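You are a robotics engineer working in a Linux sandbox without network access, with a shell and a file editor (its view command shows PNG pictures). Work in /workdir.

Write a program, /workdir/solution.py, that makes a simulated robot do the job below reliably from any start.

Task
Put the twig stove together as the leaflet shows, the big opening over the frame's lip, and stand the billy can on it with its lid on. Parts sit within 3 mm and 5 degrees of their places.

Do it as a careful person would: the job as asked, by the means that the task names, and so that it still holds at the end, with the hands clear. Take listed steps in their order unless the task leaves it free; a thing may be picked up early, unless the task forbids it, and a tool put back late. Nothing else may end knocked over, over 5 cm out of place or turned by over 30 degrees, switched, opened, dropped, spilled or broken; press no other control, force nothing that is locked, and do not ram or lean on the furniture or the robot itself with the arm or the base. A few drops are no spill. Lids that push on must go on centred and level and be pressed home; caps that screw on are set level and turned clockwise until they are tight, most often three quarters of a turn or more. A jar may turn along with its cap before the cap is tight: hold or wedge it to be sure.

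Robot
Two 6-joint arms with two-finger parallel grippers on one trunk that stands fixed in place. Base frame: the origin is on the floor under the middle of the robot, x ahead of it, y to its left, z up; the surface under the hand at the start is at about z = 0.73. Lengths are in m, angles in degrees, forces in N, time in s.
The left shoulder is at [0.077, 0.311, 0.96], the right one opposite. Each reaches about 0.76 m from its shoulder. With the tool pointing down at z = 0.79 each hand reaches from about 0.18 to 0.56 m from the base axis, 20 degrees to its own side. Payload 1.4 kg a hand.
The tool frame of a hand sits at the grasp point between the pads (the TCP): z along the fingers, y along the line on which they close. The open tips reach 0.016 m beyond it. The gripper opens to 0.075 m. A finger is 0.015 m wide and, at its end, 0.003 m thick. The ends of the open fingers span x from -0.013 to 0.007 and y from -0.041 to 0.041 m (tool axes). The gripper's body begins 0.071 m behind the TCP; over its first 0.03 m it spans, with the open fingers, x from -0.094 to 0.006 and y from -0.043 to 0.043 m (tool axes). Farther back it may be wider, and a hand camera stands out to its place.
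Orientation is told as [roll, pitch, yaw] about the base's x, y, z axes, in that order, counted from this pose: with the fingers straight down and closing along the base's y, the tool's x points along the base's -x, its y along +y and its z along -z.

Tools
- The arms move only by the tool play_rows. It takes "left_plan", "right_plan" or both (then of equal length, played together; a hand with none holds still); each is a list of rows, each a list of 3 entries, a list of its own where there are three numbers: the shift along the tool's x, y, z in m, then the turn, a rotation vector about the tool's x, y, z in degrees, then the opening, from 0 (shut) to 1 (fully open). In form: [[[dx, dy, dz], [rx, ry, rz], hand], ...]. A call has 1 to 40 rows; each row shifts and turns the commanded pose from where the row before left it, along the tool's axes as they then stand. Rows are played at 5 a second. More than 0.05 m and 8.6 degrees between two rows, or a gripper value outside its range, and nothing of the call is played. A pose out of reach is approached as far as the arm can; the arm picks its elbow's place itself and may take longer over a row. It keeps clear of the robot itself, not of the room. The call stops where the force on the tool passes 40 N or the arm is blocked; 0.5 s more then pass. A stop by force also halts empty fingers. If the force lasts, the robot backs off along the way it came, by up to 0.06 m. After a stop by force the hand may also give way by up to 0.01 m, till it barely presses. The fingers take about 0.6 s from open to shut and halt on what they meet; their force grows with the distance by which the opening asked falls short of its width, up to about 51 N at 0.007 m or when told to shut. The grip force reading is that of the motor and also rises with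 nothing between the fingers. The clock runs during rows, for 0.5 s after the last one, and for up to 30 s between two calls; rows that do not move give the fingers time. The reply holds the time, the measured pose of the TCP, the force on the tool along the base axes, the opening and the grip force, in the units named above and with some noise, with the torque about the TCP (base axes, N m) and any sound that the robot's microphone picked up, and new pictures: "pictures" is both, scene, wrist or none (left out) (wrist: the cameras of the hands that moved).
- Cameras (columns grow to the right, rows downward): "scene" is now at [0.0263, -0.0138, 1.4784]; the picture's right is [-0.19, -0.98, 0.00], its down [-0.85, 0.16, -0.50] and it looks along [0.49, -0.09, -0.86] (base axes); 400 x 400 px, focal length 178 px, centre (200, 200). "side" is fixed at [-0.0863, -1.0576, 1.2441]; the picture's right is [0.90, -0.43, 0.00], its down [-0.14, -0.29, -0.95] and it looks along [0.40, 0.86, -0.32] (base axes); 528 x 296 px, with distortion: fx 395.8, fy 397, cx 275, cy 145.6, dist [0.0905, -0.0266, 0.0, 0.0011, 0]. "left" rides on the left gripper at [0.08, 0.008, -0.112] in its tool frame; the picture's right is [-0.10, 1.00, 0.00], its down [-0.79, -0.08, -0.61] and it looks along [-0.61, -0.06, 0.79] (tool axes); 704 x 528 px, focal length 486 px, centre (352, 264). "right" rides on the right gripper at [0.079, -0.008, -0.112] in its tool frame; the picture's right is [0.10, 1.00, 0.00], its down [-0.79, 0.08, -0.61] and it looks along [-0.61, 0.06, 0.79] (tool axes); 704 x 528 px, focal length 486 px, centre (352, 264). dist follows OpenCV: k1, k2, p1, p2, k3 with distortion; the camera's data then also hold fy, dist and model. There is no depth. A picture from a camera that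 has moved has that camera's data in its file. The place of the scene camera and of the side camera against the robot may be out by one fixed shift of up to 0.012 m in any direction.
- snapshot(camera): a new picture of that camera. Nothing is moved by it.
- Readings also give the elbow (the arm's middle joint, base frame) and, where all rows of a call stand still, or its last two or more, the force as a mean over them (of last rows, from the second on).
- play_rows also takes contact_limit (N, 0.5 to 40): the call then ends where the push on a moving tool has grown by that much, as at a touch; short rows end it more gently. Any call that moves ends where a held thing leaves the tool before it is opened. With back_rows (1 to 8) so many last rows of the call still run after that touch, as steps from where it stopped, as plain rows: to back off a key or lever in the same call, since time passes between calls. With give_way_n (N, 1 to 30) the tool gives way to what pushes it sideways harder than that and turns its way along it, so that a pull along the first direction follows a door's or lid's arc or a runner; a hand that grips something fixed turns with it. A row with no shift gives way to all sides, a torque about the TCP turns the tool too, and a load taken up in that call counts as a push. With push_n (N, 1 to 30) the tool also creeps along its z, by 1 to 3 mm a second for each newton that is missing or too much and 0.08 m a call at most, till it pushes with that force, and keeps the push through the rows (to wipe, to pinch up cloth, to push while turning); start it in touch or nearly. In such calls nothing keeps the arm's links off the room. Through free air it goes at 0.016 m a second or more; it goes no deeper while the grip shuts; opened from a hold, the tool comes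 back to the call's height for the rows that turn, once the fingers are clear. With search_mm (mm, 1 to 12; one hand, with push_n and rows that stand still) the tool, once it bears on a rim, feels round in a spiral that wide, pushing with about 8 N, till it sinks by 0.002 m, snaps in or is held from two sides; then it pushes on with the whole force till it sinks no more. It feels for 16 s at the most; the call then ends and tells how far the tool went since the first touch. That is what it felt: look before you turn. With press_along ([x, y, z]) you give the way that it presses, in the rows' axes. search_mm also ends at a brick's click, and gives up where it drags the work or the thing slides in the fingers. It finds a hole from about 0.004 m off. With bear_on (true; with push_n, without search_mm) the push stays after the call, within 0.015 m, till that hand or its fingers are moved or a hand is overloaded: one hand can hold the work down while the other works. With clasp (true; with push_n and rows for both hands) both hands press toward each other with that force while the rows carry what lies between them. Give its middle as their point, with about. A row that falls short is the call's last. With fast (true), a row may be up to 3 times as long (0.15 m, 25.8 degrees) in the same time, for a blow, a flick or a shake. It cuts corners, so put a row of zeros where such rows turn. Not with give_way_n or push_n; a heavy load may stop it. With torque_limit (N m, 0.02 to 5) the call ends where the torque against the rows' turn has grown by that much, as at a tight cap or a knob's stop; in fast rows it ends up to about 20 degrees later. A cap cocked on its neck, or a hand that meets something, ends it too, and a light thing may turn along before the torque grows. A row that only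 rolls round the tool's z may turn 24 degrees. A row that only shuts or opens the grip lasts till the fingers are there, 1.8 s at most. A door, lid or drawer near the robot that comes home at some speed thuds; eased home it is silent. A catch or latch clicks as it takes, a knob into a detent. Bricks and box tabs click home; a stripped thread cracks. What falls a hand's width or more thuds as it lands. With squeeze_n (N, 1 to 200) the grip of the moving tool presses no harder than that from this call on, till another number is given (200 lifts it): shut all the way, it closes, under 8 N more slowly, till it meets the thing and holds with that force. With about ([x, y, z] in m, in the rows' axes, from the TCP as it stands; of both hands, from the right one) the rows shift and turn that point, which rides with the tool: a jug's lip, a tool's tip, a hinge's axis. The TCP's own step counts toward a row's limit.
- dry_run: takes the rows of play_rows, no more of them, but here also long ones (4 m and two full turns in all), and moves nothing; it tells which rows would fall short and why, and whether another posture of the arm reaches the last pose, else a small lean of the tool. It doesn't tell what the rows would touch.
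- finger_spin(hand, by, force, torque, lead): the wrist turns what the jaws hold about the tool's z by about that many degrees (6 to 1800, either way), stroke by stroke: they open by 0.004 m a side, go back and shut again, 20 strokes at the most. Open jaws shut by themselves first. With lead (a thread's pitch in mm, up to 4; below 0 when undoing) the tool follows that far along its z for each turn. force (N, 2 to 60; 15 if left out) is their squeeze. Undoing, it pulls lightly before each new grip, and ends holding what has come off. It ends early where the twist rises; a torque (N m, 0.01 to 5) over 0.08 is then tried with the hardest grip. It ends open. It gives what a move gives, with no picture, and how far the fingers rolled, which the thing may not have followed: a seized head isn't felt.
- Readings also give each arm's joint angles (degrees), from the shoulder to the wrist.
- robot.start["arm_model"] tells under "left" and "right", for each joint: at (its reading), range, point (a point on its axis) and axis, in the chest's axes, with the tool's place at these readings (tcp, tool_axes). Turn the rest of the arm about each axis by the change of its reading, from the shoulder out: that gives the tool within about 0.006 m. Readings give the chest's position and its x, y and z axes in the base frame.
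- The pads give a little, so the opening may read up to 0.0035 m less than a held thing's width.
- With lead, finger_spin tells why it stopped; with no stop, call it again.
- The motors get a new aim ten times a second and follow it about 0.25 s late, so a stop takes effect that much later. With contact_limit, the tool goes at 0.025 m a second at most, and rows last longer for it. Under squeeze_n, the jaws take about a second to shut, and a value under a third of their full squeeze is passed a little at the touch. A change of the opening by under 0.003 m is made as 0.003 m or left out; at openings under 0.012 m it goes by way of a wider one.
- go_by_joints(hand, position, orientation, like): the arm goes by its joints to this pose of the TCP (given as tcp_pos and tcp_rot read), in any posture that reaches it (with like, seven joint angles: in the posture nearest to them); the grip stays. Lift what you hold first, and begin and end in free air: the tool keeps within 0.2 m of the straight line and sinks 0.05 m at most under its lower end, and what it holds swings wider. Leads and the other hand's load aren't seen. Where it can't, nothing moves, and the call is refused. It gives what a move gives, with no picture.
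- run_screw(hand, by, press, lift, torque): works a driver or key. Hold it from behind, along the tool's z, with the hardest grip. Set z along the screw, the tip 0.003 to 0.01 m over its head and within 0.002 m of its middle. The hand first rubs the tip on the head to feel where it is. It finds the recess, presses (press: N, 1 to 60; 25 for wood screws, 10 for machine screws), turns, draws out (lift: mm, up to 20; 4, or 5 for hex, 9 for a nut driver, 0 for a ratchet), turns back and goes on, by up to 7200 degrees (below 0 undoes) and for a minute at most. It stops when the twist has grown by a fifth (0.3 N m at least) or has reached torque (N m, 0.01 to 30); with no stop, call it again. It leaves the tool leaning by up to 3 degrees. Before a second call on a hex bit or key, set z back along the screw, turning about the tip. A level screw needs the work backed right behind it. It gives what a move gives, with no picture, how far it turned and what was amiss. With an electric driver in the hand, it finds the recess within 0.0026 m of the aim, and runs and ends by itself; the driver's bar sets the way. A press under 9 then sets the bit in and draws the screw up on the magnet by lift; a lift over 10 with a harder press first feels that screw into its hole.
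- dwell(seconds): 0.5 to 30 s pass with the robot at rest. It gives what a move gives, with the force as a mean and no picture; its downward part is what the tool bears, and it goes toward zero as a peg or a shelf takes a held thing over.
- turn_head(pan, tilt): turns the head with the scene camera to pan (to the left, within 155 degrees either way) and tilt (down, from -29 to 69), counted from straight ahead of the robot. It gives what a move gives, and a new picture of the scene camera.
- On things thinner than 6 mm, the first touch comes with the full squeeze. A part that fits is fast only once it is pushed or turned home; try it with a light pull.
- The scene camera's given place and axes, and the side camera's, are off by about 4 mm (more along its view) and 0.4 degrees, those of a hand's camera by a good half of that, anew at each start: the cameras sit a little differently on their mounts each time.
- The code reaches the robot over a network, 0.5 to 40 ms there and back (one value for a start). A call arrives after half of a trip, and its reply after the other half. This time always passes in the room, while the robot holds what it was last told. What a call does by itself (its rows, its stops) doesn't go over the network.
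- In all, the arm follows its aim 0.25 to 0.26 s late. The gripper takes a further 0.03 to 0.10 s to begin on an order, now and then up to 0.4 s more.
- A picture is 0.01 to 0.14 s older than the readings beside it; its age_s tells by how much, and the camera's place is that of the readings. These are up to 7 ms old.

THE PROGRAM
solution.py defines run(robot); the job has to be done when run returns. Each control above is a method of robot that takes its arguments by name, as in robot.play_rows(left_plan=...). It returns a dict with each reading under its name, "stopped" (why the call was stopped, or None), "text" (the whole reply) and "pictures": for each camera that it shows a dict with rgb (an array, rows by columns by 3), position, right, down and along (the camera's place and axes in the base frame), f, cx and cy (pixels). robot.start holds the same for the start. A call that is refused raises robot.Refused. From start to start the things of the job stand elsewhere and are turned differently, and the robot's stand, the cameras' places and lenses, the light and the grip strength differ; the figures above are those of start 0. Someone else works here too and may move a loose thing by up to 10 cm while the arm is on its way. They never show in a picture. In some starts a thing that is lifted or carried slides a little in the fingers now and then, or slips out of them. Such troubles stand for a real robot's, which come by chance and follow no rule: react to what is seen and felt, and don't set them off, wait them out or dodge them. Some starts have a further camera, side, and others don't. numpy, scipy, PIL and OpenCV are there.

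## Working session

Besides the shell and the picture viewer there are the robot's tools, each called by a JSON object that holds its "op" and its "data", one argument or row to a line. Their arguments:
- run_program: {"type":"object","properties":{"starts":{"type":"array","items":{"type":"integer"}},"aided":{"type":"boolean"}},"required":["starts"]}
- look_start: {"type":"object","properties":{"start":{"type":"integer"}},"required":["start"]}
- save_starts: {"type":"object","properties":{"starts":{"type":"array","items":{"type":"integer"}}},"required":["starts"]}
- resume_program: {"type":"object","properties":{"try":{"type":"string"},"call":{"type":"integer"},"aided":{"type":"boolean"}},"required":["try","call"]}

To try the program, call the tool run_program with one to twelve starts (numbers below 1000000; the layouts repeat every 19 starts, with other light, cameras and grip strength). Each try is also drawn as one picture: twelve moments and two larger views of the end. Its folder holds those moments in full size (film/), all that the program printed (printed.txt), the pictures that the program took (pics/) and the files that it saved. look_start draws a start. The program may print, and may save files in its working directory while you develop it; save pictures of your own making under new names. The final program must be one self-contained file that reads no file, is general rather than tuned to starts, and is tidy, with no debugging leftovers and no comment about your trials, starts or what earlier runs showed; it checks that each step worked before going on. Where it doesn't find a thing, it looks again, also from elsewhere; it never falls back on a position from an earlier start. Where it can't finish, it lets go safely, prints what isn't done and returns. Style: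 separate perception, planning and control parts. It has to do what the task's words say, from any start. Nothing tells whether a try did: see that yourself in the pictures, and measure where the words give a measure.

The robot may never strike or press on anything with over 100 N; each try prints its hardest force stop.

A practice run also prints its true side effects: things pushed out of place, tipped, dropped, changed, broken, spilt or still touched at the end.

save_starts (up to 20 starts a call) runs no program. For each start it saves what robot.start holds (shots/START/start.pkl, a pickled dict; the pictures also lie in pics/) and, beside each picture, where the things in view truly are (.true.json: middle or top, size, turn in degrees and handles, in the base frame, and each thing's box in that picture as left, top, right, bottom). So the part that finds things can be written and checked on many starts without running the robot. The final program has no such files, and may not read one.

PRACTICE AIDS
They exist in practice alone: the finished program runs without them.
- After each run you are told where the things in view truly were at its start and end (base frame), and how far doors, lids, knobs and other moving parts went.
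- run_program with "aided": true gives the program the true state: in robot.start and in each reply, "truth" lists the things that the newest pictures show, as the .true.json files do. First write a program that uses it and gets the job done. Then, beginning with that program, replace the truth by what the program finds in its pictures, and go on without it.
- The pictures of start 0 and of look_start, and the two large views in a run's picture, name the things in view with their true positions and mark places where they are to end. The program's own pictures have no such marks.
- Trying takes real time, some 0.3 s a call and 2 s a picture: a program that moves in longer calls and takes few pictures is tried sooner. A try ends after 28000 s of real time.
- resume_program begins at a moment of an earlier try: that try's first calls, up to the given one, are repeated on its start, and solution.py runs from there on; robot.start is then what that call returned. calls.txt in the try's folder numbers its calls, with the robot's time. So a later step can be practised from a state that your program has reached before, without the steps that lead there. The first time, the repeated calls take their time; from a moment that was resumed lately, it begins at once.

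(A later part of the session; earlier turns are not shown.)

```bash
cd /workdir; cat src/04* src/05*
```

```text
# ======================================================================================================
# Perception: fitting edge models to one picture
# ======================================================================================================

Edges = namedtuple('Edges', 'points pixels normals slopes')
Fit = namedtuple('Fit', 'pose information pull share count merit')      # share of its points that meet an edge
NO_FIT = Fit(None, None, None, 0.0, 0, -np.inf)

ORIENTATIONS = 8
EDGE_NOISE, MODEL_ERROR = 0.65, 0.2 * MM             # in pixels, and on the thing
NEAREST = 0.06
INDEPENDENT_POINTS = 40
CHANCE_HITS = 0.3


def camera_pose(picture):
    u, _, v = np.linalg.svd(np.array([picture['right'], picture['down'], picture['along']]).T)
    return pose(u @ v, picture['position'])


def project(picture, points):
    """Pixels of points that are given in the camera's axes."""
    depth = np.maximum(points[..., 2:], 0.01)
    return points[..., :2] / depth * picture['f'] + (picture['cx'] - 0.5, picture['cy'] - 0.5)


def free_view(picture, mount, opening):
    """The part of a hand camera's picture that its own gripper leaves free."""
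    free = np.ones(picture['rgb'].shape[:2], np.uint8)
    finger = np.array([(8, -1, 17), (-9, -1, 17), (8, 4, 17), (-9, 4, 17), (9, 13, -40), (9, 25, -66),
                       (9, -1, -66), (-60, -1, -66), (-60, 25, -66)]) * MM + (0, opening * FULL_OPENING / 2, 0)
    body = np.array(list(itertools.product((-90, 9), (-48, 48), (-66, -110)))) * MM
    for part in (finger, finger * (1, -1, 1), body):
        corners = project(picture, apply(inverse(mount), part))
        cv2.fillConvexPoly(free, cv2.convexHull(corners.astype(np.int32)), 0)
    return cv2.erode(free, np.ones((13, 13), np.uint8), borderValue=0) > 0


def visible_edges(picture, free, place, members, blocked):
    """The edge points that a camera sees of a rigid group.

    place is the group's pose in the camera's axes, members are (shape, pose in the group), and blocked
    tells for points in the camera's axes whether something else hides them.
    """
    eye = inverse(place)[:3, 3]
    outlines = [shape.outline(apply(inverse(at), eye)) for shape, at in members]
    points = np.vstack([apply(at, p) for (p, _), (_, at) in zip(outlines, members)])
    directions = np.vstack([d @ at[:3, :3].T for (_, d), (_, at) in zip(outlines, members)])
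    seen = apply(place, points)
    pixels = project(picture, seen)
    tangents = project(picture, apply(place, points + directions * MM)) - pixels
    lengths = np.linalg.norm(tangents, axis=1) + 1e-9
    keep = ((seen[:, 2] > NEAREST) & (lengths * seen[:, 2] > 0.25 * MM * picture['f'])
            & (pixels > 0).all(1) & (pixels < free.shape[::-1]).all(1))
    keep[keep] = free[pixels[keep, 1].astype(int), pixels[keep, 0].astype(int)]
    for shape, at in members:
        keep[keep] = ~shape.hides(apply(inverse(at), eye), apply(inverse(at), points[keep]))
    keep[keep] = ~blocked(seen[keep])
    normals = tangents[keep, ::-1] * (-1, 1) / lengths[keep, None]
    seen = seen[keep]
    across = np.column_stack([normals, -(normals * seen[:, :2]).sum(1) / seen[:, 2]]) * picture['f'] / seen[:, 2:]
    across = across @ place[:3, :3]
    slopes = np.hstack([across, np.cross(points[keep], across)])
    return Edges(points[keep], pixels[keep], normals, slopes)


def edge_information(slopes, weights):
    """Weights of edge points as measurements; neighbours share their errors, so they count for less."""
    variances = EDGE_NOISE ** 2 + ((MODEL_ERROR * slopes[:, :3]) ** 2).sum(1)
    weights = weights * min(1, INDEPENDENT_POINTS / (weights.sum() + 1e-9)) / variances
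    return slopes.T @ (slopes * weights[:, None]), weights


class Photo:
    """A hand camera's picture, prepared for finding edge models in it."""

    def __init__(self, picture, free):
        self.picture, self.free = picture, free
        image = picture['rgb'].astype(np.float32)
        self.image = cv2.GaussianBlur(np.log(image + 0.35 * np.median(image)), (0, 0), 0.7)
        self.random = np.random.default_rng(0)
        self.levels = self._edge_maps()

    def _edge_maps(self):
        """How edge-like each pixel is for each orientation, at four degrees of blur."""
        gx, gy = (cv2.Sobel(self.image, cv2.CV_32F, *order, scale=1 / 8) for order in ((1, 0), (0, 1)))
        xx, xy, yy = (cv2.blur(cv2.transform(g, np.full((1, 3), 1 / 3)), (3, 3)) for g in (gx * gx, gx * gy, gy * gy))
        angles = np.arange(ORIENTATIONS) * np.pi / ORIENTATIONS
        across = [np.sqrt(np.maximum(c * c * xx + 2 * c * s * xy + s * s * yy, 0))
                  for c, s in zip(np.cos(angles).tolist(), np.sin(angles).tolist())]
        pyramids = []
        for k in range(ORIENTATIONS):
            strength = np.maximum(across[k] - across[k - ORIENTATIONS // 2], 0) * self.free
            pyramid = [strength / (strength + 0.03)]
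            for _ in range(3):
                pyramid.append(cv2.pyrDown(pyramid[-1]))
            pyramids.append([np.pad(cv2.GaussianBlur(m, (0, 0), 0.7) - 0.7 * cv2.GaussianBlur(m, (0, 0), 3), 1)
                             for m in pyramid])
        return [np.array(maps) for maps in zip(*pyramids)]

    def _scores(self, edges, places, level):
        maps = self.levels[level]
        bins = np.round(np.arctan2(edges.normals[:, 1], edges.normals[:, 0]) / np.pi * ORIENTATIONS).astype(int)
        pixels = project(self.picture, apply(places.astype(np.float32), edges.points.astype(np.float32)))
        cells = np.clip(pixels / 2 ** level + 1.5, 0, np.array(maps.shape[:0:-1]) - 1).astype(int)
        return maps[bins % ORIENTATIONS, cells[..., 1], cells[..., 0]].mean(1)

    def _draw(self, covariance, count):
        return self.random.normal(size=(count, 6)) @ np.linalg.cholesky(covariance).T

    def _search(self, edges, place, covariance, modes):
        """Poses near place at which the edges fit well, with their scores: a coarse to fine random search."""
        total = len(edges.points)
        edges = Edges(*(column[::max(1, total // 130)] for column in edges))
        metric = edges.slopes.T @ edges.slopes / len(edges.points)
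        prior = np.linalg.inv(covariance)
        start = int(np.clip(np.log2(np.sqrt(np.trace(metric @ covariance)) / 2.5), 0, 2))
        volume = np.sqrt(np.linalg.det(np.eye(6) + covariance @ metric / 4 ** start))
        motions = self._draw(covariance, int(np.clip(30 * volume, 300, 6000)))
        motions = motions[np.argsort(-self._scores(edges, place @ twist(motions), start))]
        found = []
        while len(motions) and len(found) < modes:
            best, apart = motions[:1], motions - motions[0]
            motions = motions[((apart @ metric) * apart).sum(1) > 4 ** (start + 1)]
            for level in (start, start, max(start - 1, 0), max(start - 1, 0), 0):
                steps = self._draw(np.linalg.inv(metric / 4 ** level / 0.7 + prior), 160)
                trials = np.vstack([best, best[np.arange(160) % len(best)] + steps])
                scores = self._scores(edges, place @ twist(trials), level) - 0.002 * ((trials @ prior) * trials).sum(1)
                best = trials[np.argsort(-scores)[:8]]
            found.append((scores.max() * np.sqrt(total), place @ twist(best[0])))
        return found

    def _nearest_edges(self, edges, blur):
        """For each edge point the offset to the picture's nearest edge, and that edge's weight."""
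        span = np.arange(-int(2.5 * blur) - 1.5, int(2.5 * blur) + 1.6, 0.5)
        profile = 0
        for along in range(-2, 3):
            centres = edges.pixels + along * edges.normals[:, ::-1] * (-1, 1)
            grid = (centres[:, None] + span[:, None] * edges.normals[:, None]).astype(np.float32)
            profile = profile + cv2.remap(self.image, grid, None, cv2.INTER_LINEAR, borderMode=cv2.BORDER_REPLICATE)
        slope = np.sqrt((((profile[:, 2:] - profile[:, :-2]) / 5) ** 2).mean(2))
        before, middle, after, span = slope[:, :-2], slope[:, 1:-1], slope[:, 2:], span[2:-2]
        merit = np.minimum(middle, 0.08) * (middle >= before) * (middle > after) * np.exp(-0.5 * (span / blur) ** 2)
        peak = np.arange(len(merit)), merit.argmax(1)
        vertex = 0.25 * (before - after)[peak] / ((before - 2 * middle + after)[peak] - 1e-9)
        weights = np.clip((middle[peak] - 0.007) / 0.025, 0, 1) * (merit[peak] > 0)
        return span[peak[1]] + np.clip(vertex, -0.5, 0.5), weights

    def _refine(self, edges_at, place, expected, covariance):
        prior = np.linalg.inv(covariance)
        for blur in (2.0, 1.4, 1.0, 1.0):
            edges = edges_at(place)
            if len(edges.points) < 12:
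                return NO_FIT
            offsets, strengths = self._nearest_edges(edges, blur)
            motion, back = np.zeros(6), motion_between(place, expected)
            for _ in range(4):
                misses = offsets - edges.slopes @ motion
                information, weights = edge_information(edges.slopes, strengths / (1 + (misses / (0.5 * blur)) ** 2))
                motion = np.linalg.solve(information + prior, edges.slopes.T @ (weights * offsets) + prior @ back)
            place = place @ twist(motion)
        misses = offsets - edges.slopes @ motion
        hits = strengths * (abs(misses) < 1)
        merit = (hits - CHANCE_HITS).sum() - back @ prior @ back
        return Fit(place, information, edges.slopes.T @ (weights * misses), hits.mean(), len(hits), merit)

    def match(self, members, guesses, covariance, blocked):
        """The best fit of a rigid group near any of the guessed poses (camera's axes)."""
        def edges_at(place):
            return visible_edges(self.picture, self.free, place, members, blocked)

        found = []
        for guess in guesses:
            edges = edges_at(guess)
            if len(edges.points) >= 12:
                modes = 6 if len(guesses) == 1 else 2
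                found += [(*mode, guess) for mode in self._search(edges, guess, covariance, modes)]
        found.sort(key=lambda mode: -mode[0])
        fits = [self._refine(edges_at, place, guess, covariance) for _, place, guess in found[:2 + len(guesses) // 3]]
        return max(fits, key=lambda fit: fit.merit, default=NO_FIT)



# ======================================================================================================
# Perception: likely places of a thing in the head camera's picture
# ======================================================================================================

Tint = namedtuple('Tint', 'mean scatter')            # log brightness, red over green, green over blue
Blob = namedtuple('Blob', 'tint height radius')

BENCH_TINT = Tint((0, 0, 0), (0.13, 0.017, 0.022))
IRON = Tint((-0.42, -0.01, -0.04), (0.13, 0.017, 0.025))
RUST = Tint((-0.29, 0.04, -0.03), (0.14, 0.02, 0.025))
TAN = Tint((-0.21, 0.08, 0.17), (0.2, 0.03, 0.06))
GREEN = Tint((-0.35, -0.16, 0.16), (0.22, 0.07, 0.07))

CELL = 5 * MM
BENCH_GRID = np.stack(np.meshgrid(np.arange(0.2, 0.8, CELL), np.arange(-0.56, 0.56, CELL), indexing='ij'), -1)


def bench_colours(picture, height):
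    """For each cell of the bench the colour that shows at that height over it, against the bench's own."""
    points = np.dstack([BENCH_GRID, np.full(BENCH_GRID.shape[:2], BENCH_Z + height)])
    pixels = project(picture, apply(inverse(camera_pose(picture)), points)).astype(np.float32)
    image = cv2.remap(picture['rgb'].astype(np.float32), pixels, None, cv2.INTER_LINEAR)
    red, green, blue = np.moveaxis(np.log(cv2.GaussianBlur(image, (0, 0), 1) + 8), -1, 0)
    colours = np.dstack([(red + green + blue) / 3, red - green, green - blue])
    return colours - np.median(colours[(abs(BENCH_GRID - (0.48, 0)) < (0.17, 0.35)).all(-1)], 0)


def likeness(colours, tint):
    return np.exp(-0.5 * (((colours - tint.mean) / tint.scatter) ** 2).sum(-1))


def free_to_the_left(picture, outline):
    """The y up to which the bench is bare to the left of the things that have these outline points."""
    eye = np.array(picture['position'])
    shadow = eye + (outline - eye) * (BENCH_Z - eye[2]) / (outline[:, 2:] - eye[2])
    x, y = np.moveaxis(BENCH_GRID, -1, 0)
    strip = (y > shadow[:, 1].max() + 20 * MM) & (abs(x - 0.51) < 0.14)
    coloured = np.linalg.norm(bench_colours(picture, 0)[..., 1:], axis=-1) > 0.08
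    taken = (coloured & strip).sum(0) >= 3
    return y[0, taken.argmax() if taken.any() else -1] - 10 * MM


def likely_place(picture, blob, tints, taken):
    """The bench point at which a blob of these tints stands out most; taken are (point, radius) to skip."""
    colours = bench_colours(picture, blob.height)
    own = np.max([likeness(colours, tint) for tint in tints], 0)
    share = own / (own + likeness(colours, BENCH_TINT) + 0.03)
    distance = np.hypot(*np.mgrid[-30:31, -30:31]) * CELL
    disc, ring = distance < blob.radius, abs(distance - 1.5 * blob.radius - 10 * MM) < 10 * MM
    score = cv2.filter2D(share, -1, disc / disc.sum() - ring / ring.sum())
    for point, radius in taken:
        score[np.linalg.norm(BENCH_GRID - point, axis=-1) < radius] = -1
    return BENCH_GRID[np.unravel_index(score.argmax(), score.shape)]
```

```bash
cd /workdir; cat src/06*
```

```text
# ======================================================================================================
# Perception: one Kalman filter over the places of the things and the errors of the arms
# ======================================================================================================

SEEN_WELL, SEEN = 0.62, 0.48                         # share of a model's edge points that meet an edge
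FEWEST_POINTS = 35
SURPRISE = 22
FIT_FLOOR, GROUP_FLOOR = spread(0.15, 0.1), spread(1.0, 0.7)
RANGE_ERROR = 0.0025                                 # of a fit, along the line of sight
SEARCH_FLOOR = spread(0.8, 0.6)
PINCHED_FLAT, PINCHED_ROUND = spread((1.5, 0.4, 1.5), (0.6, 1.5, 0.6)), spread((2.5, 1, 2.5), 3.5)
UNKNOWN_PLACE = spread((16, 16, 0.5), (0.15, 0.15, 8))


def on_bench_spread(millimetres, degrees):
    return spread((millimetres, millimetres, 0.01), (0.01, 0.01, degrees))


def nearest_turn(part, place):
    """Of the poses in which a part looks as it does at place, the nearest to its own."""
    period = 360 / part.shape.symmetry if part.shape.symmetry else 1e-6
    return place @ turn('z', period * round(yaw_of(inverse(place) @ part.pose) / period))


def seat_error(part, base, seat):
    return motion_between(nearest_turn(part, base.pose @ seat), part.pose)


class Body:
    """Something rigid whose pose is estimated against its parent (None: the base frame)."""

    def __init__(self, parent, local, covariance):
        self.parent, self.local, self.prior = parent, local, covariance

    @property
    def pose(self):
        return self.local if self.parent is None else self.parent.pose @ self.local

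    def slopes(self):
        return adjoint(self.pose)

    def correct(self, change):
        self.local = self.local @ twist(change)


class Thing(Body):
    """A part of the kit or a holder. It is lost until a hand camera has found it."""

    def __init__(self, name, shape, blob, holder=None, slot=None):
        super().__init__(holder, np.eye(4) if slot is None else slot, spread((1.5, 0.6, 0.5), (1.5, 0.4, 0.5)))
        self.name, self.shape, self.blob, self.lost = name, shape, blob, holder is None
        self.holder, self.home = holder, slot            # where it is kept: on a holder, or (None) on the bench

    @property
    def root(self):
        return self.parent.root if isinstance(self.parent, Thing) else self

    @property
    def on_bench(self):
        return self.parent is None

    @property
    def in_hand(self):
        return not self.on_bench and self.root is self

    def about_pads(self, covariance):
        """A held thing's covariance from one that is given about the pads, in the tool's axes."""
        carry = adjoint(inverse(self.local) @ shift(z=PAD_MIDDLE))
        return carry @ covariance @ carry.T

    @property
    def slip(self):
        """How far the thing may have shifted when it is not where it is expected."""
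        if self.in_hand:
            return self.about_pads(spread((5, 1, 5), (5, 8, 5) if self.shape.rounds else (2, 8, 2)))
        return on_bench_spread(7, 5) if self.on_bench else spread(2.5, 2.5)


class Arm:
    """An arm's readings and how they err: each joint has an offset, sags under weight and has play."""
    OFFSET, SAG, PLAY = slice(0, 6), slice(6, 12), slice(12, 18)
    PLAY_SPREAD = np.array([0.11, 0.14, 0.08, 0.15, 0.1, 0.06]) * DEG
    parent = None

    def __init__(self, side, tool, picture):
        self.side, self.read, self.opening, self.lens = side, backward(side, tool)[0], 1.0, picture
        self.errors = np.r_[np.zeros(6), np.array([0, 0.7, 1.5, 4.5, 4.5, 0]) * DEG, np.zeros(6)]
        self.prior = np.diag(np.r_[np.array([1, 1.3, 1.3, 2.2, 1.6, 2.2, 0, 0.7, 2, 1.5, 2, 0]) * DEG,
                                   self.PLAY_SPREAD] ** 2)
        self.mount = inverse(tool) @ camera_pose(picture)
        self.tool = Body(self, np.eye(4), spread(2, 0.05))
        self.camera = Body(self.tool, self.mount, spread((1.7, 1.7, 2.5), 0.2))
        self.correct(0)

    def error_at(self, joints):
        errors = self.errors
        return errors[self.OFFSET] + errors[self.SAG] * gravity_levers(self.side, joints) + errors[self.PLAY]

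    def solve(self, tools):
        """True joint angles for true poses of the tool, and their slack."""
        return backward(self.side, tools @ inverse(self.tool.local), self.errors[self.OFFSET])

    def slopes(self):
        columns = jacobian(self.side, self.joints)
        return np.hstack([columns, columns * gravity_levers(self.side, self.joints), columns])

    def correct(self, change):
        self.errors = self.errors + change
        self.joints = self.read + self.error_at(self.read + self.errors[self.OFFSET])
        self.pose = forward(self.side, self.joints).tool


class World:
    """The estimates of all bodies with their joint covariance."""

    def __init__(self, arms, things):
        self.arms, self.things = arms, things
        bodies = [body for arm in arms for body in (arm, arm.tool, arm.camera)] + things
        ends = np.cumsum([len(body.prior) for body in bodies])
        self.index = {body: slice(end - len(body.prior), end) for body, end in zip(bodies, ends)}
        self.covariance = np.zeros((ends[-1], ends[-1]))
        for body in bodies:
            self.loosen(body, body.prior)

    def other(self, arm):
        return self.arms[arm is self.arms[0]]

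    def family(self, thing):
        """A thing and all that it carries."""
        return [thing] + [member for child in self.things if child.parent is thing for member in self.family(child)]

    def held(self, arm):
        return next((thing for thing in self.things if thing.parent is arm.tool), None)

    def members(self, things):
        return [(thing.shape, inverse(things[0].pose) @ thing.pose) for thing in things]

    def scene(self):
        """The poses of the things that are neither lost nor in a hand."""
        return {thing: thing.pose for thing in self.things if thing.root.on_bench and not thing.root.lost}

    def load(self, arm):
        """Balls, in the tool's axes, that stand for what an arm holds."""
        held = self.held(arm)
        points = [apply(held.local @ at, shape.skeleton) for shape, at in self.members(self.family(held))] if held else []
        return np.pad(np.vstack(points + [np.zeros((0, 3))]), ((0, 0), (0, 1)), constant_values=2 * MM)

    def _slopes(self, body, against):
        """How a body's small motion against another, in its own axes, depends on the state."""
        result = np.zeros((6, len(self.covariance)))
        for link, sign in ((body, 1), (against, -1)):
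            while link is not None:
                result[:, self.index[link]] += sign * link.slopes()
                link = link.parent
        return adjoint(inverse(body.pose)) @ result

    def doubt(self, body, against):
        slopes = self._slopes(body, against)
        return slopes @ self.covariance @ slopes.T

    def loosen(self, body, covariance):
        self.covariance[self.index[body], self.index[body]] += covariance

    def put(self, thing, parent, local, covariance):
        """Starts a thing's estimate afresh."""
        thing.parent, thing.local = parent, local
        self.covariance[self.index[thing]] = self.covariance[:, self.index[thing]] = 0
        self.loosen(thing, covariance)

    def attach(self, thing, parent, covariance):
        """From now on a thing goes with this parent; covariance tells how far it may shift as that begins."""
        change = np.eye(len(self.covariance))
        change[self.index[thing]] = self._slopes(thing, parent)
        thing.local, thing.parent = thing.pose if parent is None else inverse(parent.pose) @ thing.pose, parent
        self.covariance = change @ self.covariance @ change.T
        self.loosen(thing, covariance)

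    def take_reading(self, arm, tool):
        """Follows an arm to a new reading; the farther a joint has turned, the less is known of its play."""
        read = backward(arm.side, tool)[0]
        travel, arm.read = abs(read - arm.read), read
        kept = np.r_[np.ones(12), np.exp(-travel / (20 * DEG))]
        self.covariance[self.index[arm]] *= kept[:, None]
        self.covariance[:, self.index[arm]] *= kept
        self.loosen(arm, np.diag(np.r_[np.zeros(12), arm.PLAY_SPREAD ** 2 * (1 - np.exp(-travel / (2 * DEG)))]))
        arm.correct(arm.errors * (kept - 1))

    def pinch(self, arm, part, grip):
        """From now on a part goes with a hand, whose pads have centred it and turned it flat to them."""
        in_plane = motion_between(grip, inverse(part.pose) @ arm.tool.pose) * (1, 0, 1, 0, 1, 0)
        part.parent, part.local = arm.tool, inverse(grip @ twist(in_plane))
        self.put(part, arm.tool, part.local, part.about_pads(PINCHED_ROUND if part.shape.rounds else PINCHED_FLAT))

    def _weighing(self, slopes, information, floor):
        return np.linalg.inv(np.eye(6) + information @ (slopes @ self.covariance @ slopes.T + floor))

    def _update(self, slopes, information, evidence, floor):
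        gain = self.covariance @ slopes.T
        weighed = gain @ self._weighing(slopes, information, floor)
        self.covariance = self.covariance - weighed @ information @ gain.T
        self.covariance = (self.covariance + self.covariance.T) / 2
        for body, index in self.index.items():
            body.correct(weighed[index] @ evidence)

    def absorb(self, arm, thing, fit, floor):
        """Takes in a fit. If it is a surprise, the thing is taken to have slipped."""
        evidence = fit.information @ motion_between(inverse(arm.camera.pose) @ thing.pose, fit.pose) + fit.pull
        off = np.linalg.solve(fit.information + np.linalg.inv(spread(30, 20)), evidence)
        ray = RANGE_ERROR * np.r_[inverse(fit.pose)[:3, 3], 0, 0, 0]
        slopes, floor = self._slopes(thing, arm.camera), floor + np.outer(ray, ray)
        if off @ self._weighing(slopes, fit.information, floor) @ fit.information @ off > SURPRISE:
            self.loosen(thing, thing.slip)
        self._update(slopes, fit.information, evidence, floor)

    def bed(self, part, base, seat, play):
        """Takes in that a part lies in its seat within play, if that agrees with what was seen; tells if so."""
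        off = motion_between(part.pose, nearest_turn(part, base.pose @ seat))
        slopes, information = self._slopes(part, base), np.linalg.inv(play)
        agrees = off @ self._weighing(slopes, information, 0) @ information @ off < SURPRISE
        if agrees:
            self._update(slopes, information, information @ off, 0)
        return agrees

    def screen(self, arm, camera, apart):
        """A test of which points (axes of that camera pose) the other arm or things not in apart hide."""
        other = self.other(arm)
        centres, radii = arm_balls(other.side, other.joints, other.opening)
        centres = apply(inverse(camera), centres)
        solids = [(thing.shape, inverse(thing.pose) @ camera) for thing in self.things
                  if thing not in apart and not thing.root.lost]

        def blocked(points):
            along = np.clip(points @ centres.T / (points ** 2).sum(1, keepdims=True), 0, 1)
            hidden = (np.linalg.norm(along[..., None] * points[:, None] - centres, axis=2) < radii + MM).any(1)
            for shape, place in solids:
                hidden |= shape.hides(place[:3, 3], apply(place, points))
            return hidden

        return blocked

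    def shown(self, arm, camera, group, members=None):
        """The edges of a group, or of members in its stead, that a hand camera would see from a pose."""
        return visible_edges(arm.lens, free_view(arm.lens, arm.mount, arm.opening), inverse(camera) @ group[0].pose,
                             members or self.members(group), self.screen(arm, camera, group))


class Sighting:
    """One picture of a hand camera, compared with the world and taken into it."""

    def __init__(self, world, arm, picture):
        self.world, self.arm = world, arm
        world.take_reading(arm, camera_pose(picture) @ inverse(arm.mount))
        self.photo = Photo(picture, free_view(picture, arm.mount, arm.opening))

    def _in_camera(self, thing):
        return inverse(self.arm.camera.pose) @ thing.pose

    def follow(self, group):
        """The evidence that a rigid group is near its expected place: above 0 for it, below 0 against it."""
        thing, world, photo = group[0], self.world, self.photo
        members, expected = world.members(group), self._in_camera(thing)
        count = len(world.shown(self.arm, self.arm.camera.pose, group).points)
        if count < FEWEST_POINTS:
            return 0.0
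        blocked = world.screen(self.arm, self.arm.camera.pose, group)
        near = 3 * world.doubt(thing, self.arm.camera) + SEARCH_FLOOR
        fit, edge_on = photo.match(members, [expected], near, blocked), thing.shape.edge_on(inverse(expected)[:3, 3])
        if fit.share < SEEN_WELL and not edge_on:
            wide = photo.match(members, [expected], near + thing.slip, blocked)
            if wide.share > SEEN_WELL and wide.count > 2 * FEWEST_POINTS and wide.merit > 1.3 * fit.merit + 5:
                fit = wide
        if fit.share < SEEN:
            return (fit.share - SEEN_WELL) * count * (count > 2 * FEWEST_POINTS)
        if not edge_on and fit.count >= FEWEST_POINTS:
            world.absorb(self.arm, thing, fit, FIT_FLOOR if len(group) == 1 else GROUP_FLOOR)
        return 1.0 if edge_on else (fit.share - CHANCE_HITS) * fit.count

    def check(self, focus):
        """Follows all groups in view, then the things in focus one by one. Tells the evidence for each."""
        evidence = {}
        for root in dict.fromkeys(thing.root for thing in focus + self.world.things if not thing.root.lost):
            group = self.world.family(root)
            evidence[root] = self.follow(group)
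            if len(group) > 1 and evidence[root]:
                for thing in group:
                    if (thing in focus or evidence[root] < 0) and (thing is root or evidence[root] > 0):
                        evidence[thing] = max(self.follow([thing]), evidence.get(thing, -np.inf))
        return evidence

    def search(self, thing):
        """Looks for a lost thing on the bench near its guessed place, at any turn; tells if it is there."""
        world, shape, group = self.world, thing.shape, self.world.family(thing)
        count = 24 // shape.symmetry if shape.symmetry else 1
        guesses = [self._in_camera(thing) @ turn('z', 15 * k) for k in range(count)]
        fit = self.photo.match(world.members(group), guesses, world.doubt(thing, self.arm.camera) + SEARCH_FLOOR,
                               world.screen(self.arm, self.arm.camera.pose, group))
        if fit.share < (SEEN + SEEN_WELL) / 2 or fit.count < 2 * FEWEST_POINTS:
            return False
        world.put(thing, None, upright(self.arm.camera.pose @ fit.pose), UNKNOWN_PLACE)
        world.absorb(self.arm, thing, fit, GROUP_FLOOR)
        return True

    def mark_turn(self, thing):
        """By how many degrees a thing's lip or handle shows turned from where it is expected, or None."""
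        mark, place = thing.shape.mark, self._in_camera(thing)
        blocked = self.world.screen(self.arm, self.arm.camera.pose, self.world.family(thing))

        def hidden(points):
            return blocked(points) | mark.rest.hides(inverse(place)[:3, 3], apply(inverse(place), points))

        guesses = [place @ turn('z', 360 * k / mark.turns) for k in range(mark.turns)]
        play = spread(0.8, (0.4, 0.4, 0.3 * mark.turns))
        fit = self.photo.match([(mark.shape, np.eye(4))], guesses, play, hidden)
        return yaw_of(inverse(place) @ fit.pose) if fit.share > SEEN and fit.merit > 6 else None
```

```bash
cd /workdir; cat src/07*
```

```text
# ======================================================================================================
# Planning: clearance and routes
# ======================================================================================================

ROUTE_MARGIN = 22 * MM
FAR_ENOUGH = 50 * MM
KIT_HEIGHT = 0.11
NEIGHBOUR_GAP = 0.165
PARKED = {side: backward(side, shift(0.27, y, 1.0) @ TOOL_DOWN)[0] for side, y in ((LEFT, 0.42), (RIGHT, -0.42))}


class Patch:
    """The kit's own part of the bench. Beside and behind it stand other people's things and the leaflet."""

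    def __init__(self, footprints, bare_to=0.0):
        points, middles = np.vstack(footprints), [(f[:, 1].min() + f[:, 1].max()) / 2 for f in footprints]
        self.sides, self.low, self.high = ConvexHull(points).equations, points.min(0), points.max(0)
        left, right = max(max(middles) + NEIGHBOUR_GAP, bare_to) / MM, (min(middles) - NEIGHBOUR_GAP) / MM
        bench, back, wide = BENCH_Z / MM, self.high[0] / MM + 15, (-2000, 2000)
        self.surroundings = room = Shape()
        room.bulk(wide, wide, (0, bench))
        room.bulk((200, 2000), (left, 2000), (0, bench + 30))
        room.bulk((470, 2000), (left, 2000), (0, bench + 195))
        room.bulk((200, 2000), (right, -2000), (0, bench + 195))
        for height in range(0, 400, 50):
            room.bulk((back + 0.35 * height, 2000), wide, (0, bench + height + 50))
        room.bulk((-2000, 140), wide, (0, 900))                                        # the robot's stand
        room.bulk((-2000, 70), (-90, 90), (0, 2000))                                   # and its neck

    def overhang(self, points):
        """How far points lie outside the patch."""
        return (points[..., :2] @ self.sides[:, :2].T + self.sides[:, 2]).max(-1)


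def distance_to(solids, points):
    """Distance of points from solids, which are (shape, pose), as far as it matters."""
    result = np.full(points.shape[:-1], 2.2 * FAR_ENOUGH)
    for shape, place in solids:
        local = apply(inverse(place), points.reshape(-1, 3)).reshape(points.shape)
        near = np.maximum(shape.points.min(0) - local, local - shape.points.max(0)).max(-1) < result
        result[near] = np.minimum(result[near], shape.distance(local[near]))
    return result


def solids_of(scene, but=()):
    return [(thing.shape, place) for thing, place in scene.items() if thing not in but]


class Space:
    """The room that one arm has among solids, at one opening of its fingers and with one load."""

    def __init__(self, patch, arm, solids, opening, load=(), other_arm=None, floor=BENCH_Z):
        self.patch, self.arm, self.solids, self.opening = patch, arm, solids, opening
        self.load, self.other_arm, self.floor = load, other_arm, floor

    def clearance(self, joints):
        centres, radii = arm_balls(self.arm.side, joints, self.opening, self.load)
        distance = np.minimum(distance_to(self.solids, centres), self.patch.surroundings.distance(centres))
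        distance = np.minimum(distance, centres[..., 2] - self.floor)
        if self.other_arm:
            between = cdist(centres.reshape(-1, 3), self.other_arm[0]) - self.other_arm[1] - 15 * MM
            distance = np.minimum(distance, between.min(1).reshape(distance.shape))
        return np.minimum((distance - radii).min(-1), FAR_ENOUGH)


def joint_line(side, a, b, step):
    """Postures from a (left out) to b, the hand moving by about step between them."""
    ends = forward(side, np.array([a, b])).tool[:, :3, 3]
    count = int(np.ceil((np.linalg.norm(ends[1] - ends[0]) + 0.2 * abs(b - a).max()) / step))
    return np.linspace(a, b, max(count, 1) + 1)[1:]


def plan_route(space, goal, random):
    """Corner postures of a short clear way to goal, or None: a lazily checked random roadmap."""
    arm, ends = space.arm, np.array([space.arm.joints, goal])
    tools, end_clearance = forward(arm.side, ends).tool, space.clearance(ends)

    def clear(joints):
        away = cdist(forward(arm.side, joints).tool[:, :3, 3], tools[:, :3, 3])
        return space.clearance(joints) > np.minimum((end_clearance - 2 * MM + 0.15 * away).min(1), ROUTE_MARGIN)

    if clear(joint_line(arm.side, *ends, 8 * MM)).all():
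        return [goal]
    rises = [raised(tool, height) for tool in tools for height in (0.02, 0.05, 0.09, 0.13, 0.18)]
    scattered = tools[np.arange(200) % 2] @ twist(random.normal(size=(200, 6)) * np.repeat([0, 10 * DEG], 3))
    scattered[:, :3, 3] += random.normal(size=(200, 3)) * (0.05, 0.07, 0.05) + (-0.03, 0, 0.07)
    joints, slack = arm.solve(np.vstack([rises, scattered]))
    nodes = np.vstack([joints[slack > 2], PARKED[arm.side]])
    nodes = np.vstack([ends, nodes[clear(nodes)]])
    tips = forward(arm.side, nodes).tool[:, :3, 3]
    cost, checked = cdist(tips, tips) + 0.15 * cdist(nodes, nodes) + 0.02, set()
    for _ in range(1000):
        towards_goal, way = dijkstra(cost, indices=1, return_predecessors=True)[1], [0]
        if towards_goal[0] < 0:
            break
        while way[-1] != 1:
            way.append(towards_goal[way[-1]])
        for a, b in zip(way, way[1:]):
            if (a, b) not in checked and not clear(joint_line(arm.side, nodes[a], nodes[b], 8 * MM)).all():
                cost[a, b] = cost[b, a] = 0
                break
            checked.add((a, b))
        else:
            return nodes[way[1:]]
    return None


# ======================================================================================================
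# Planning: grips, and which arm takes which part to which seat
# ======================================================================================================

Grips = namedtuple('Grips', 'tools tilts width opening rise')
Step = namedtuple('Step', 'parts base seats fitting')
Fitting = namedtuple('Fitting', 'depth push leeway play')
Move = namedtuple('Move', 'merit arm part grip seat')

HOVER = 12 * MM
AMPLE, GOOD, USABLE = 16, 7, 1.5                         # merits: a move's least slack, or clearance in 1/4 mm


def grips(anchors, width, opening, rise, tilts=(-8, 0, 10, 20, 28, 36, 43, 50, 56)):
    """Tool poses in a thing's axes that pinch it across y at each anchor, from either end, at each tilt."""
    cases = list(itertools.product(anchors, (0, 180), tilts))
    tools = [anchor @ turn('z', flip) @ turn('y', -tilt) @ TOOL_DOWN @ shift(z=-PAD_MIDDLE)
             for anchor, flip, tilt in cases]
    return Grips(np.array(tools), np.array([abs(tilt) for *_, tilt in cases]),
                 width * MM, opening * MM / FULL_OPENING, rise * MM)


PLATE_GRIPS = grips([shift(x * MM, 0, 87 * MM) for x in (-20, 0, 20)], width=2, opening=24, rise=34)
GRIPS = {
    FEED_PLATE: PLATE_GRIPS,
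    VENT_PLATE: PLATE_GRIPS,
    GRATE: grips([shift(z=32 * MM) @ turn('z', 90)], width=6, opening=28, rise=30),
    BAR: grips([shift(z=22 * MM)], width=2, opening=22, rise=26),
    CAN: grips([turn('z', a) @ shift(0, 42.5 * MM, 57 * MM) for a in range(0, 360, 20)], width=5, opening=28, rise=34),
    LID: grips([shift(z=24 * MM) @ turn('z', a) for a in range(0, 180, 20)], width=19, opening=44, rise=30),
    FRAME: grips([turn('z', a) @ shift(52 * MM, 52 * MM, 58 * MM) @ turn('z', b)
                  for a in range(0, 360, 90) for b in (0, 90)], width=13, opening=40, rise=66),
}


def equal_turns(shape, any_turn=False):
    """The turns about its own axis in which a part may take its seat."""
    every = 20 if any_turn or not shape.symmetry else 360 // shape.symmetry
    return np.array([turn('z', angle) for angle in range(0, 360, every)])


def lift_out(part, scene):
    """How far a part has to rise to be clear of what it stands in or on."""
    heights = np.arange(26, 130, 4) * MM
    points = apply(scene[part], part.shape.skeleton) + heights[:, None, None] * (0, 0, 1)
    below = [(part.parent.shape, scene[part.parent])] if part.parent in scene else []
    return heights[np.argmax(distance_to(below, points).min(1) > HOVER)]


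def merits(arm, tools, heights, space=None):
    """The merit of each tool pose with the vertical way over it: reach, and clearance if a space is given."""
    joints, slack = arm.solve(tools[..., None, :, :] + [shift(z=height) - np.eye(4) for height in heights])
    merit = np.minimum(slack.min(-1), AMPLE)
    within = merit > 0
    if space and within.any():
        merit[within] = np.minimum(merit[within], 4 * space.clearance(joints[within]).min(-1) / MM)
    return merit


class MovePlanner:
    """Rates the ways in which the arms can take parts to their seats in a scene, real or imagined."""

    def __init__(self, world, patch):
        self.world, self.patch = world, patch

    def picks(self, arm, part, scene):
        """The grips in which an arm can take up a part, or the one in which it holds it, and their merits."""
        if part.parent is arm.tool:
            return inverse(part.local)[None], np.array([AMPLE])
        if part not in scene:
            return np.zeros((0, 4, 4)), np.zeros(0)
        options = GRIPS[part.shape]
        heights = np.linspace(0, max(options.rise, lift_out(part, scene)), 3)
        space = Space(self.patch, arm, solids_of(scene), options.opening)
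        merit = merits(arm, scene[part] @ options.tools, heights, space)
        merit = np.minimum(merit, AMPLE - 0.002 * options.tilts ** 2)
        return options.tools[merit > 0], merit[merit > 0]

    def moves(self, step, scene, any_turn=False):
        """The best way to share out a step's parts among its seats, as a list of moves."""
        table = {}
        for part in step.parts:
            picks = {arm: self.picks(arm, part, scene) for arm in self.world.arms}
            for k in range(len(step.seats)):
                table[part, k] = max((self._move(arm, part, picks[arm], step, k, scene, any_turn) for arm in picks),
                                     key=lambda move: move.merit)
        choices = [[table[pair] for pair in zip(step.parts, order)]
                   for order in itertools.permutations(range(len(step.seats)))]
        return max(choices, key=lambda moves: min(m.merit for m in moves) + 0.1 * sum(m.merit for m in moves))

    def _move(self, arm, part, picks, step, k, scene, any_turn):
        (tools, picking), base = picks, scene[step.base]
        if not len(tools):
            return Move(-100, arm, part, None, step.seats[k])
        seats = step.seats[k] @ equal_turns(part.shape, any_turn and part.shape is CAN)
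        placing = (base @ seats[:, None] @ tools).reshape(-1, 4, 4)
        heights = np.linspace(0, max(step.fitting.depth + HOVER, GRIPS[part.shape].rise), 4)
        reach = np.minimum(merits(arm, placing, heights), np.tile(picking, len(seats)))
        best = np.argsort(-reach)[:40]
        beside = [(part.shape, base @ seat) for seat in step.seats[:k] + step.seats[k + 1:]]
        space = Space(self.patch, arm, solids_of(scene, [part]) + beside, GRIPS[part.shape].opening)
        merit = np.minimum(reach[best], merits(arm, placing[best], heights, space))
        turned, grip = divmod(best[merit.argmax()], len(tools))
        return Move(merit.max(), arm, part, tools[grip], seats[turned])

    def rehearse(self, steps, scene, enough=0.0):
        """The least merit of all moves of these steps; the count ends once it is under enough."""
        scene, least = dict(scene), AMPLE
        for step in steps:
            for move in self.moves(step, scene, any_turn=True):
                scene[move.part], least = scene[step.base] @ move.seat, min(least, move.merit)
            if least < enough:
                break
        return least

    def reach(self, step, scene, bases):
        """By reach alone, a step's merit for each of many places of its base."""
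        table = np.full((len(step.parts), len(step.seats), len(bases)), -1.0)
        for arm in self.world.arms:
            picks = [self.picks(arm, part, scene) for part in step.parts]
            tools = np.vstack([tools for tools, _ in picks])
            if not len(tools):
                continue
            tools, index = np.unique(tools, axis=0, return_inverse=True)
            shares = np.split(index.ravel(), np.cumsum([len(picking) for _, picking in picks]))
            for (k, seat), turned in itertools.product(enumerate(step.seats), equal_turns(step.parts[0].shape)):
                near = np.linalg.norm((bases @ seat)[:, :2, 3] - SHOULDER[arm.side][:2], axis=1) < 0.68
                placing = merits(arm, bases[near, None] @ (seat @ turned @ tools), [step.fitting.depth + HOVER])
                for row, share, (_, picking) in zip(table[:, k], shares, picks):
                    row[near] = np.maximum(row[near], np.minimum(placing[:, share], picking).max(1, initial=-1))
        return np.max([table[range(len(order)), order].min(0)
                       for order in itertools.permutations(range(len(step.seats)))], 0)


# ======================================================================================================
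# Planning: shifting things on the bench, so that the arms reach them
# ======================================================================================================

Stroke = namedtuple('Stroke', 'merit arm thing handle grip goal')

BENCH_MARGIN = 7 * MM
HOLDER_LEEWAY, HOLDER_TURN = 38 * MM, 20


class BenchPlanner(MovePlanner):
    """Finds better places for the frame, the holders and the can, and the strokes that take them there."""

    def imagined(self, thing, place, scene):
        """The scene with a thing, and all that it carries, at another place."""
        change = place @ inverse(scene[thing])
        return {**scene, **{member: change @ scene[member] for member in self.world.family(thing)}}

    def room_for(self, thing, places, scene):
        """Clearance of a thing at these places from the other things and from the patch's rim."""
        group = self.world.family(thing)
        others = solids_of(scene, group)
        points = np.vstack([apply(at, shape.skeleton) for shape, at in self.world.members(group)])
        points = apply(places, points[points[:, 2] < 22 * MM])
        room = np.minimum(distance_to(others, points), 22 * MM - self.patch.overhang(points)).min(-1)
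        middles = apply(np.linalg.inv(places), np.array([place[:3, 3] for _, place in others]) + (0, 0, 10 * MM))
        return np.minimum(room, thing.shape.distance(middles).min(-1))

    def stroke(self, thing, goal, scene):
        """The best way for a free hand to slide a thing to goal, or None."""
        group = self.world.family(thing)
        path = np.vstack([[scene[thing]], line(scene[thing], goal, 8)])
        room = self.room_for(thing, path, scene)
        if room.min() < min(BENCH_MARGIN - 2 * MM, room[0] - MM):
            return None
        handles = [member for member in group if member.shape in GRIPS
                   and (member is thing or thing.shape is REST or member.shape in (FEED_PLATE, VENT_PLATE))]
        found = []
        for arm, handle in itertools.product(self.world.arms, handles):
            tools, merit = self.picks(arm, handle, scene)
            if self.world.held(arm) or not len(tools):
                continue
            options, grip = GRIPS[handle.shape], inverse(scene[thing]) @ scene[handle] @ tools
            on_the_way = Space(self.patch, arm, solids_of(scene, group), options.opening)
            merit = np.minimum(merit, merits(arm, path[:, None] @ grip, [0], on_the_way).min(0))
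            merit = np.minimum(merit, merits(arm, goal @ grip, [0, options.rise / 2, options.rise], on_the_way))
            found.append(Stroke(merit.max() - 3 * (handle is not thing), arm, thing, handle, tools[merit.argmax()], goal))
        return max((stroke for stroke in found if stroke.merit > USABLE), key=lambda s: s.merit, default=None)

    def _nearby(self, thing, centre, reach, turns, spacing, scene):
        """Free places for a thing around centre, with their distances and turns from where it is."""
        offsets = np.arange(-(reach // spacing), reach // spacing + 1) * spacing
        x, y, yaw = (axis.ravel() for axis in np.meshgrid(offsets, offsets, turns))
        x, y, yaw = np.array([x + centre[0, 3], y + centre[1, 3], yaw + yaw_of(centre)])[:, np.hypot(x, y) <= reach]
        places = twist(np.column_stack([x, y, 0 * x + BENCH_Z, 0 * x, 0 * x, yaw * DEG]))
        places = places[self.patch.overhang(places[:, :3, 3]) < 0]
        places = places[self.room_for(thing, places, scene) > BENCH_MARGIN]
        steps = inverse(scene[thing]) @ places
        return places, np.hypot(steps[:, 0, 3], steps[:, 1, 3]), abs(np.arctan2(steps[:, 1, 0], steps[:, 0, 0])) / DEG

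    def site_stroke(self, frame, steps, scene):
        """The merit of the best site for the frame and the stroke that leads there, or part of the way."""
        places, distance, turned = self._nearby(frame, scene[frame], 0.3, np.arange(-180, 180, 10), 12 * MM, scene)
        cost, merit = 20 * distance + 0.03 * turned, np.full(len(places), float(AMPLE))
        for step in steps:
            if step.base is frame and step.parts[0].shape is not CAN:
                merit = np.minimum(merit, self.reach(step, scene, places))
                places, cost, merit = places[merit > USABLE], cost[merit > USABLE], merit[merit > USABLE]
        best = (-100, -100, None)
        for k in np.argsort(cost - merit)[:80]:
            if merit[k] - cost[k] < best[0] + 0.5:
                break
            exact = self.rehearse(steps, self.imagined(frame, places[k], scene), max(USABLE, best[0] + cost[k]))
            if exact > max(USABLE, best[0] + cost[k]):
                stroke, extra = self.stroke(frame, places[k], scene), 0
                if not stroke and self.room_for(frame, line(scene[frame], places[k], 12), scene).min() > BENCH_MARGIN:
                    stroke, extra = self.stroke(frame, line(scene[frame], places[k], 2)[0], scene), 2
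                if stroke:
                    best = max(best, (exact - cost[k] - extra, exact, stroke), key=lambda b: b[0])
        return best[1:]

    def holder_stroke(self, holder, worth, scene):
        """The stroke that takes a holder to the place of most worth within its leeway from home, or None."""
        turns = np.linspace(-HOLDER_TURN, HOLDER_TURN, 5)
        places, distance, turned = self._nearby(holder, holder.home, HOLDER_LEEWAY, turns, HOLDER_LEEWAY / 3.01, scene)
        gains = [worth(self.imagined(holder, place, scene)) - worth(scene) for place in places]
        gains = gains - 20 * distance - 0.04 * turned
        strokes = (self.stroke(holder, places[k], scene) for k in np.argsort(-gains)[:25] if gains[k] > 1)
        return next(filter(None, strokes), None)

    def free_place(self, arm, part, scene):
        """The free place on the bench, nearest to its home, where an arm can put the part that it holds."""
        places, distance, turned = self._nearby(part, part.home, 0.15, np.arange(-180, 180, 30), 15 * MM,
                                                {**scene, part: part.home})
        options = GRIPS[part.shape]
        space = Space(self.patch, arm, solids_of(scene), options.opening)
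        merit = merits(arm, places @ inverse(part.local), [0, options.rise], space)
        if not (merit > 0).any():
            raise Failure(f'there is no room to put the {part.name} down')
        return places[np.argmax(np.where(merit > 0, merit - 40 * distance - 0.01 * turned, -np.inf))]

    def part_stroke(self, step, now, scene):
        """The stroke that turns or shifts a step's part so that it can take its seat better than now, or None."""
        part = step.parts[0]
        turns = np.arange(-150, 151, 30) if part.shape.symmetry else [0]
        places, distance, turned = self._nearby(part, scene[part], 0.2, turns, 40 * MM, scene)
        best = (now + 1.5, None)
        for k in np.argsort(20 * distance + 0.01 * turned)[:250]:
            merit = self.moves(step, self.imagined(part, places[k], scene))[0].merit
            stroke = self.stroke(part, places[k], scene) if merit > max(best[0], USABLE) else None
            if stroke:
                best = (merit + 1.5, stroke)
                if merit > GOOD + 2:
                    break
        return best[1]


# ======================================================================================================
# Planning: where a hand camera should look from
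# ======================================================================================================

def live_space(world, patch, arm, opening=None, other_postures=()):
    """The room that an arm has now. While a thing is lost, that is only what lies above the kit."""
    other = world.other(arm)
    floor = BENCH_Z + KIT_HEIGHT * any(thing.lost for thing in world.things)
    centres, radii = arm_balls(other.side, np.array([other.joints, *other_postures]), other.opening, world.load(other))
    return Space(patch, arm, solids_of(world.scene()), arm.opening if opening is None else opening, world.load(arm),
                 (centres.reshape(-1, 3), np.tile(radii, len(centres))), floor)


class ViewPlanner:
    """Draws camera poses that an arm can take around a point, and rates what they would show."""

    def __init__(self, world, space, random):
        self.world, self.space, self.arm, self.random = world, space, space.arm, random

    def _poses(self, middle, distances, elevations, avoid):
        count = 5000
        azimuth, roll = self.random.uniform(-np.pi, np.pi, (2, count))
        angles = np.column_stack([azimuth, np.pi / 2 + self.random.uniform(*elevations, count) * DEG, roll])
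        cameras = np.tile(np.eye(4), (count, 1, 1))
        cameras[:, :3, :3] = Rotation.from_euler('ZYZ', angles).as_matrix()
        cameras[:, :3, 3] = middle - cameras[:, :3, 2] * self.random.uniform(*distances, (count, 1))
        cameras = cameras @ turn('x', -9)
        joints, slack = self.arm.solve(cameras @ inverse(self.arm.camera.local))
        keep = slack > 8
        for place in avoid:
            keep &= np.linalg.norm(cameras[:, :3, 3] - place, axis=1) > 0.08
        cameras, joints = cameras[keep][:400], joints[keep][:400]
        keep = self.space.clearance(joints) > 30 * MM if len(joints) else []
        return list(zip(cameras[keep], joints[keep]))[:50]

    def _best(self, poses, worth):
        worths = [worth(camera) - 0.02 * abs(joints - self.arm.joints).max() for camera, joints in poses]
        return (max(worths), poses[np.argmax(worths)][1]) if poses else (-np.inf, None)

    def whole(self, thing, avoid):
        """Worth and posture of the view that best shows all of a thing; on the bench, however it is turned."""
        group, halo = self.world.family(thing), Shape()
        points = np.vstack([apply(at, shape.skeleton) for shape, at in self.world.members(group)])
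        radius, height = np.hypot(*points[:, :2].T).max(), points[:, 2].max()
        halo.circle((0, 0, 0), radius / MM)
        halo.circle((0, 0, height / MM), 0.7 * radius / MM)
        middle = apply(thing.pose, np.array([0, 0, height / 3]))

        def worth(camera):
            if thing.on_bench:
                share = len(self.world.shown(self.arm, camera, group, [(halo, np.eye(4))]).points) / len(halo.points)
            else:
                share = 3 * len(self.world.shown(self.arm, camera, group).points) / len(thing.shape.points)
            edge_on = thing.shape.edge_on((inverse(thing.pose) @ camera)[:3, 3])
            return share - edge_on - np.linalg.norm(camera[:3, 3] - middle)

        return self._best(self._poses(middle, (0.17 + radius, 0.27 + radius), (32, 75), avoid), worth)

    def fitting(self, part, base):
        """Worth and posture of the view that best tells where a part is against its base."""
        lever = np.diag([1, 1, 0.3, 0.05 ** 2, 0.05 ** 2, 0.05 ** 2 * bool(part.shape.symmetry)])

        def doubt(camera, thing):
            slopes = self.world.shown(self.arm, camera, [thing]).slopes
            usable = len(slopes) > 2 * FEWEST_POINTS and not thing.shape.edge_on((inverse(thing.pose) @ camera)[:3, 3])
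            information = edge_information(slopes, np.full(len(slopes), 0.15 * usable))[0]
            return np.linalg.inv(information + np.linalg.inv(spread(4, 4)))

        def worth(camera):
            return -np.sqrt(np.trace((doubt(camera, part) + doubt(camera, base)) @ lever)) / MM

        middle = part.pose[:3, 3] * (1, 1, 0) + (0, 0, (3 * part.pose[2, 3] + base.pose[2, 3]) / 4)
        return self._best(self._poses(middle, (0.22, 0.36), (15, 60), ()), worth)
```

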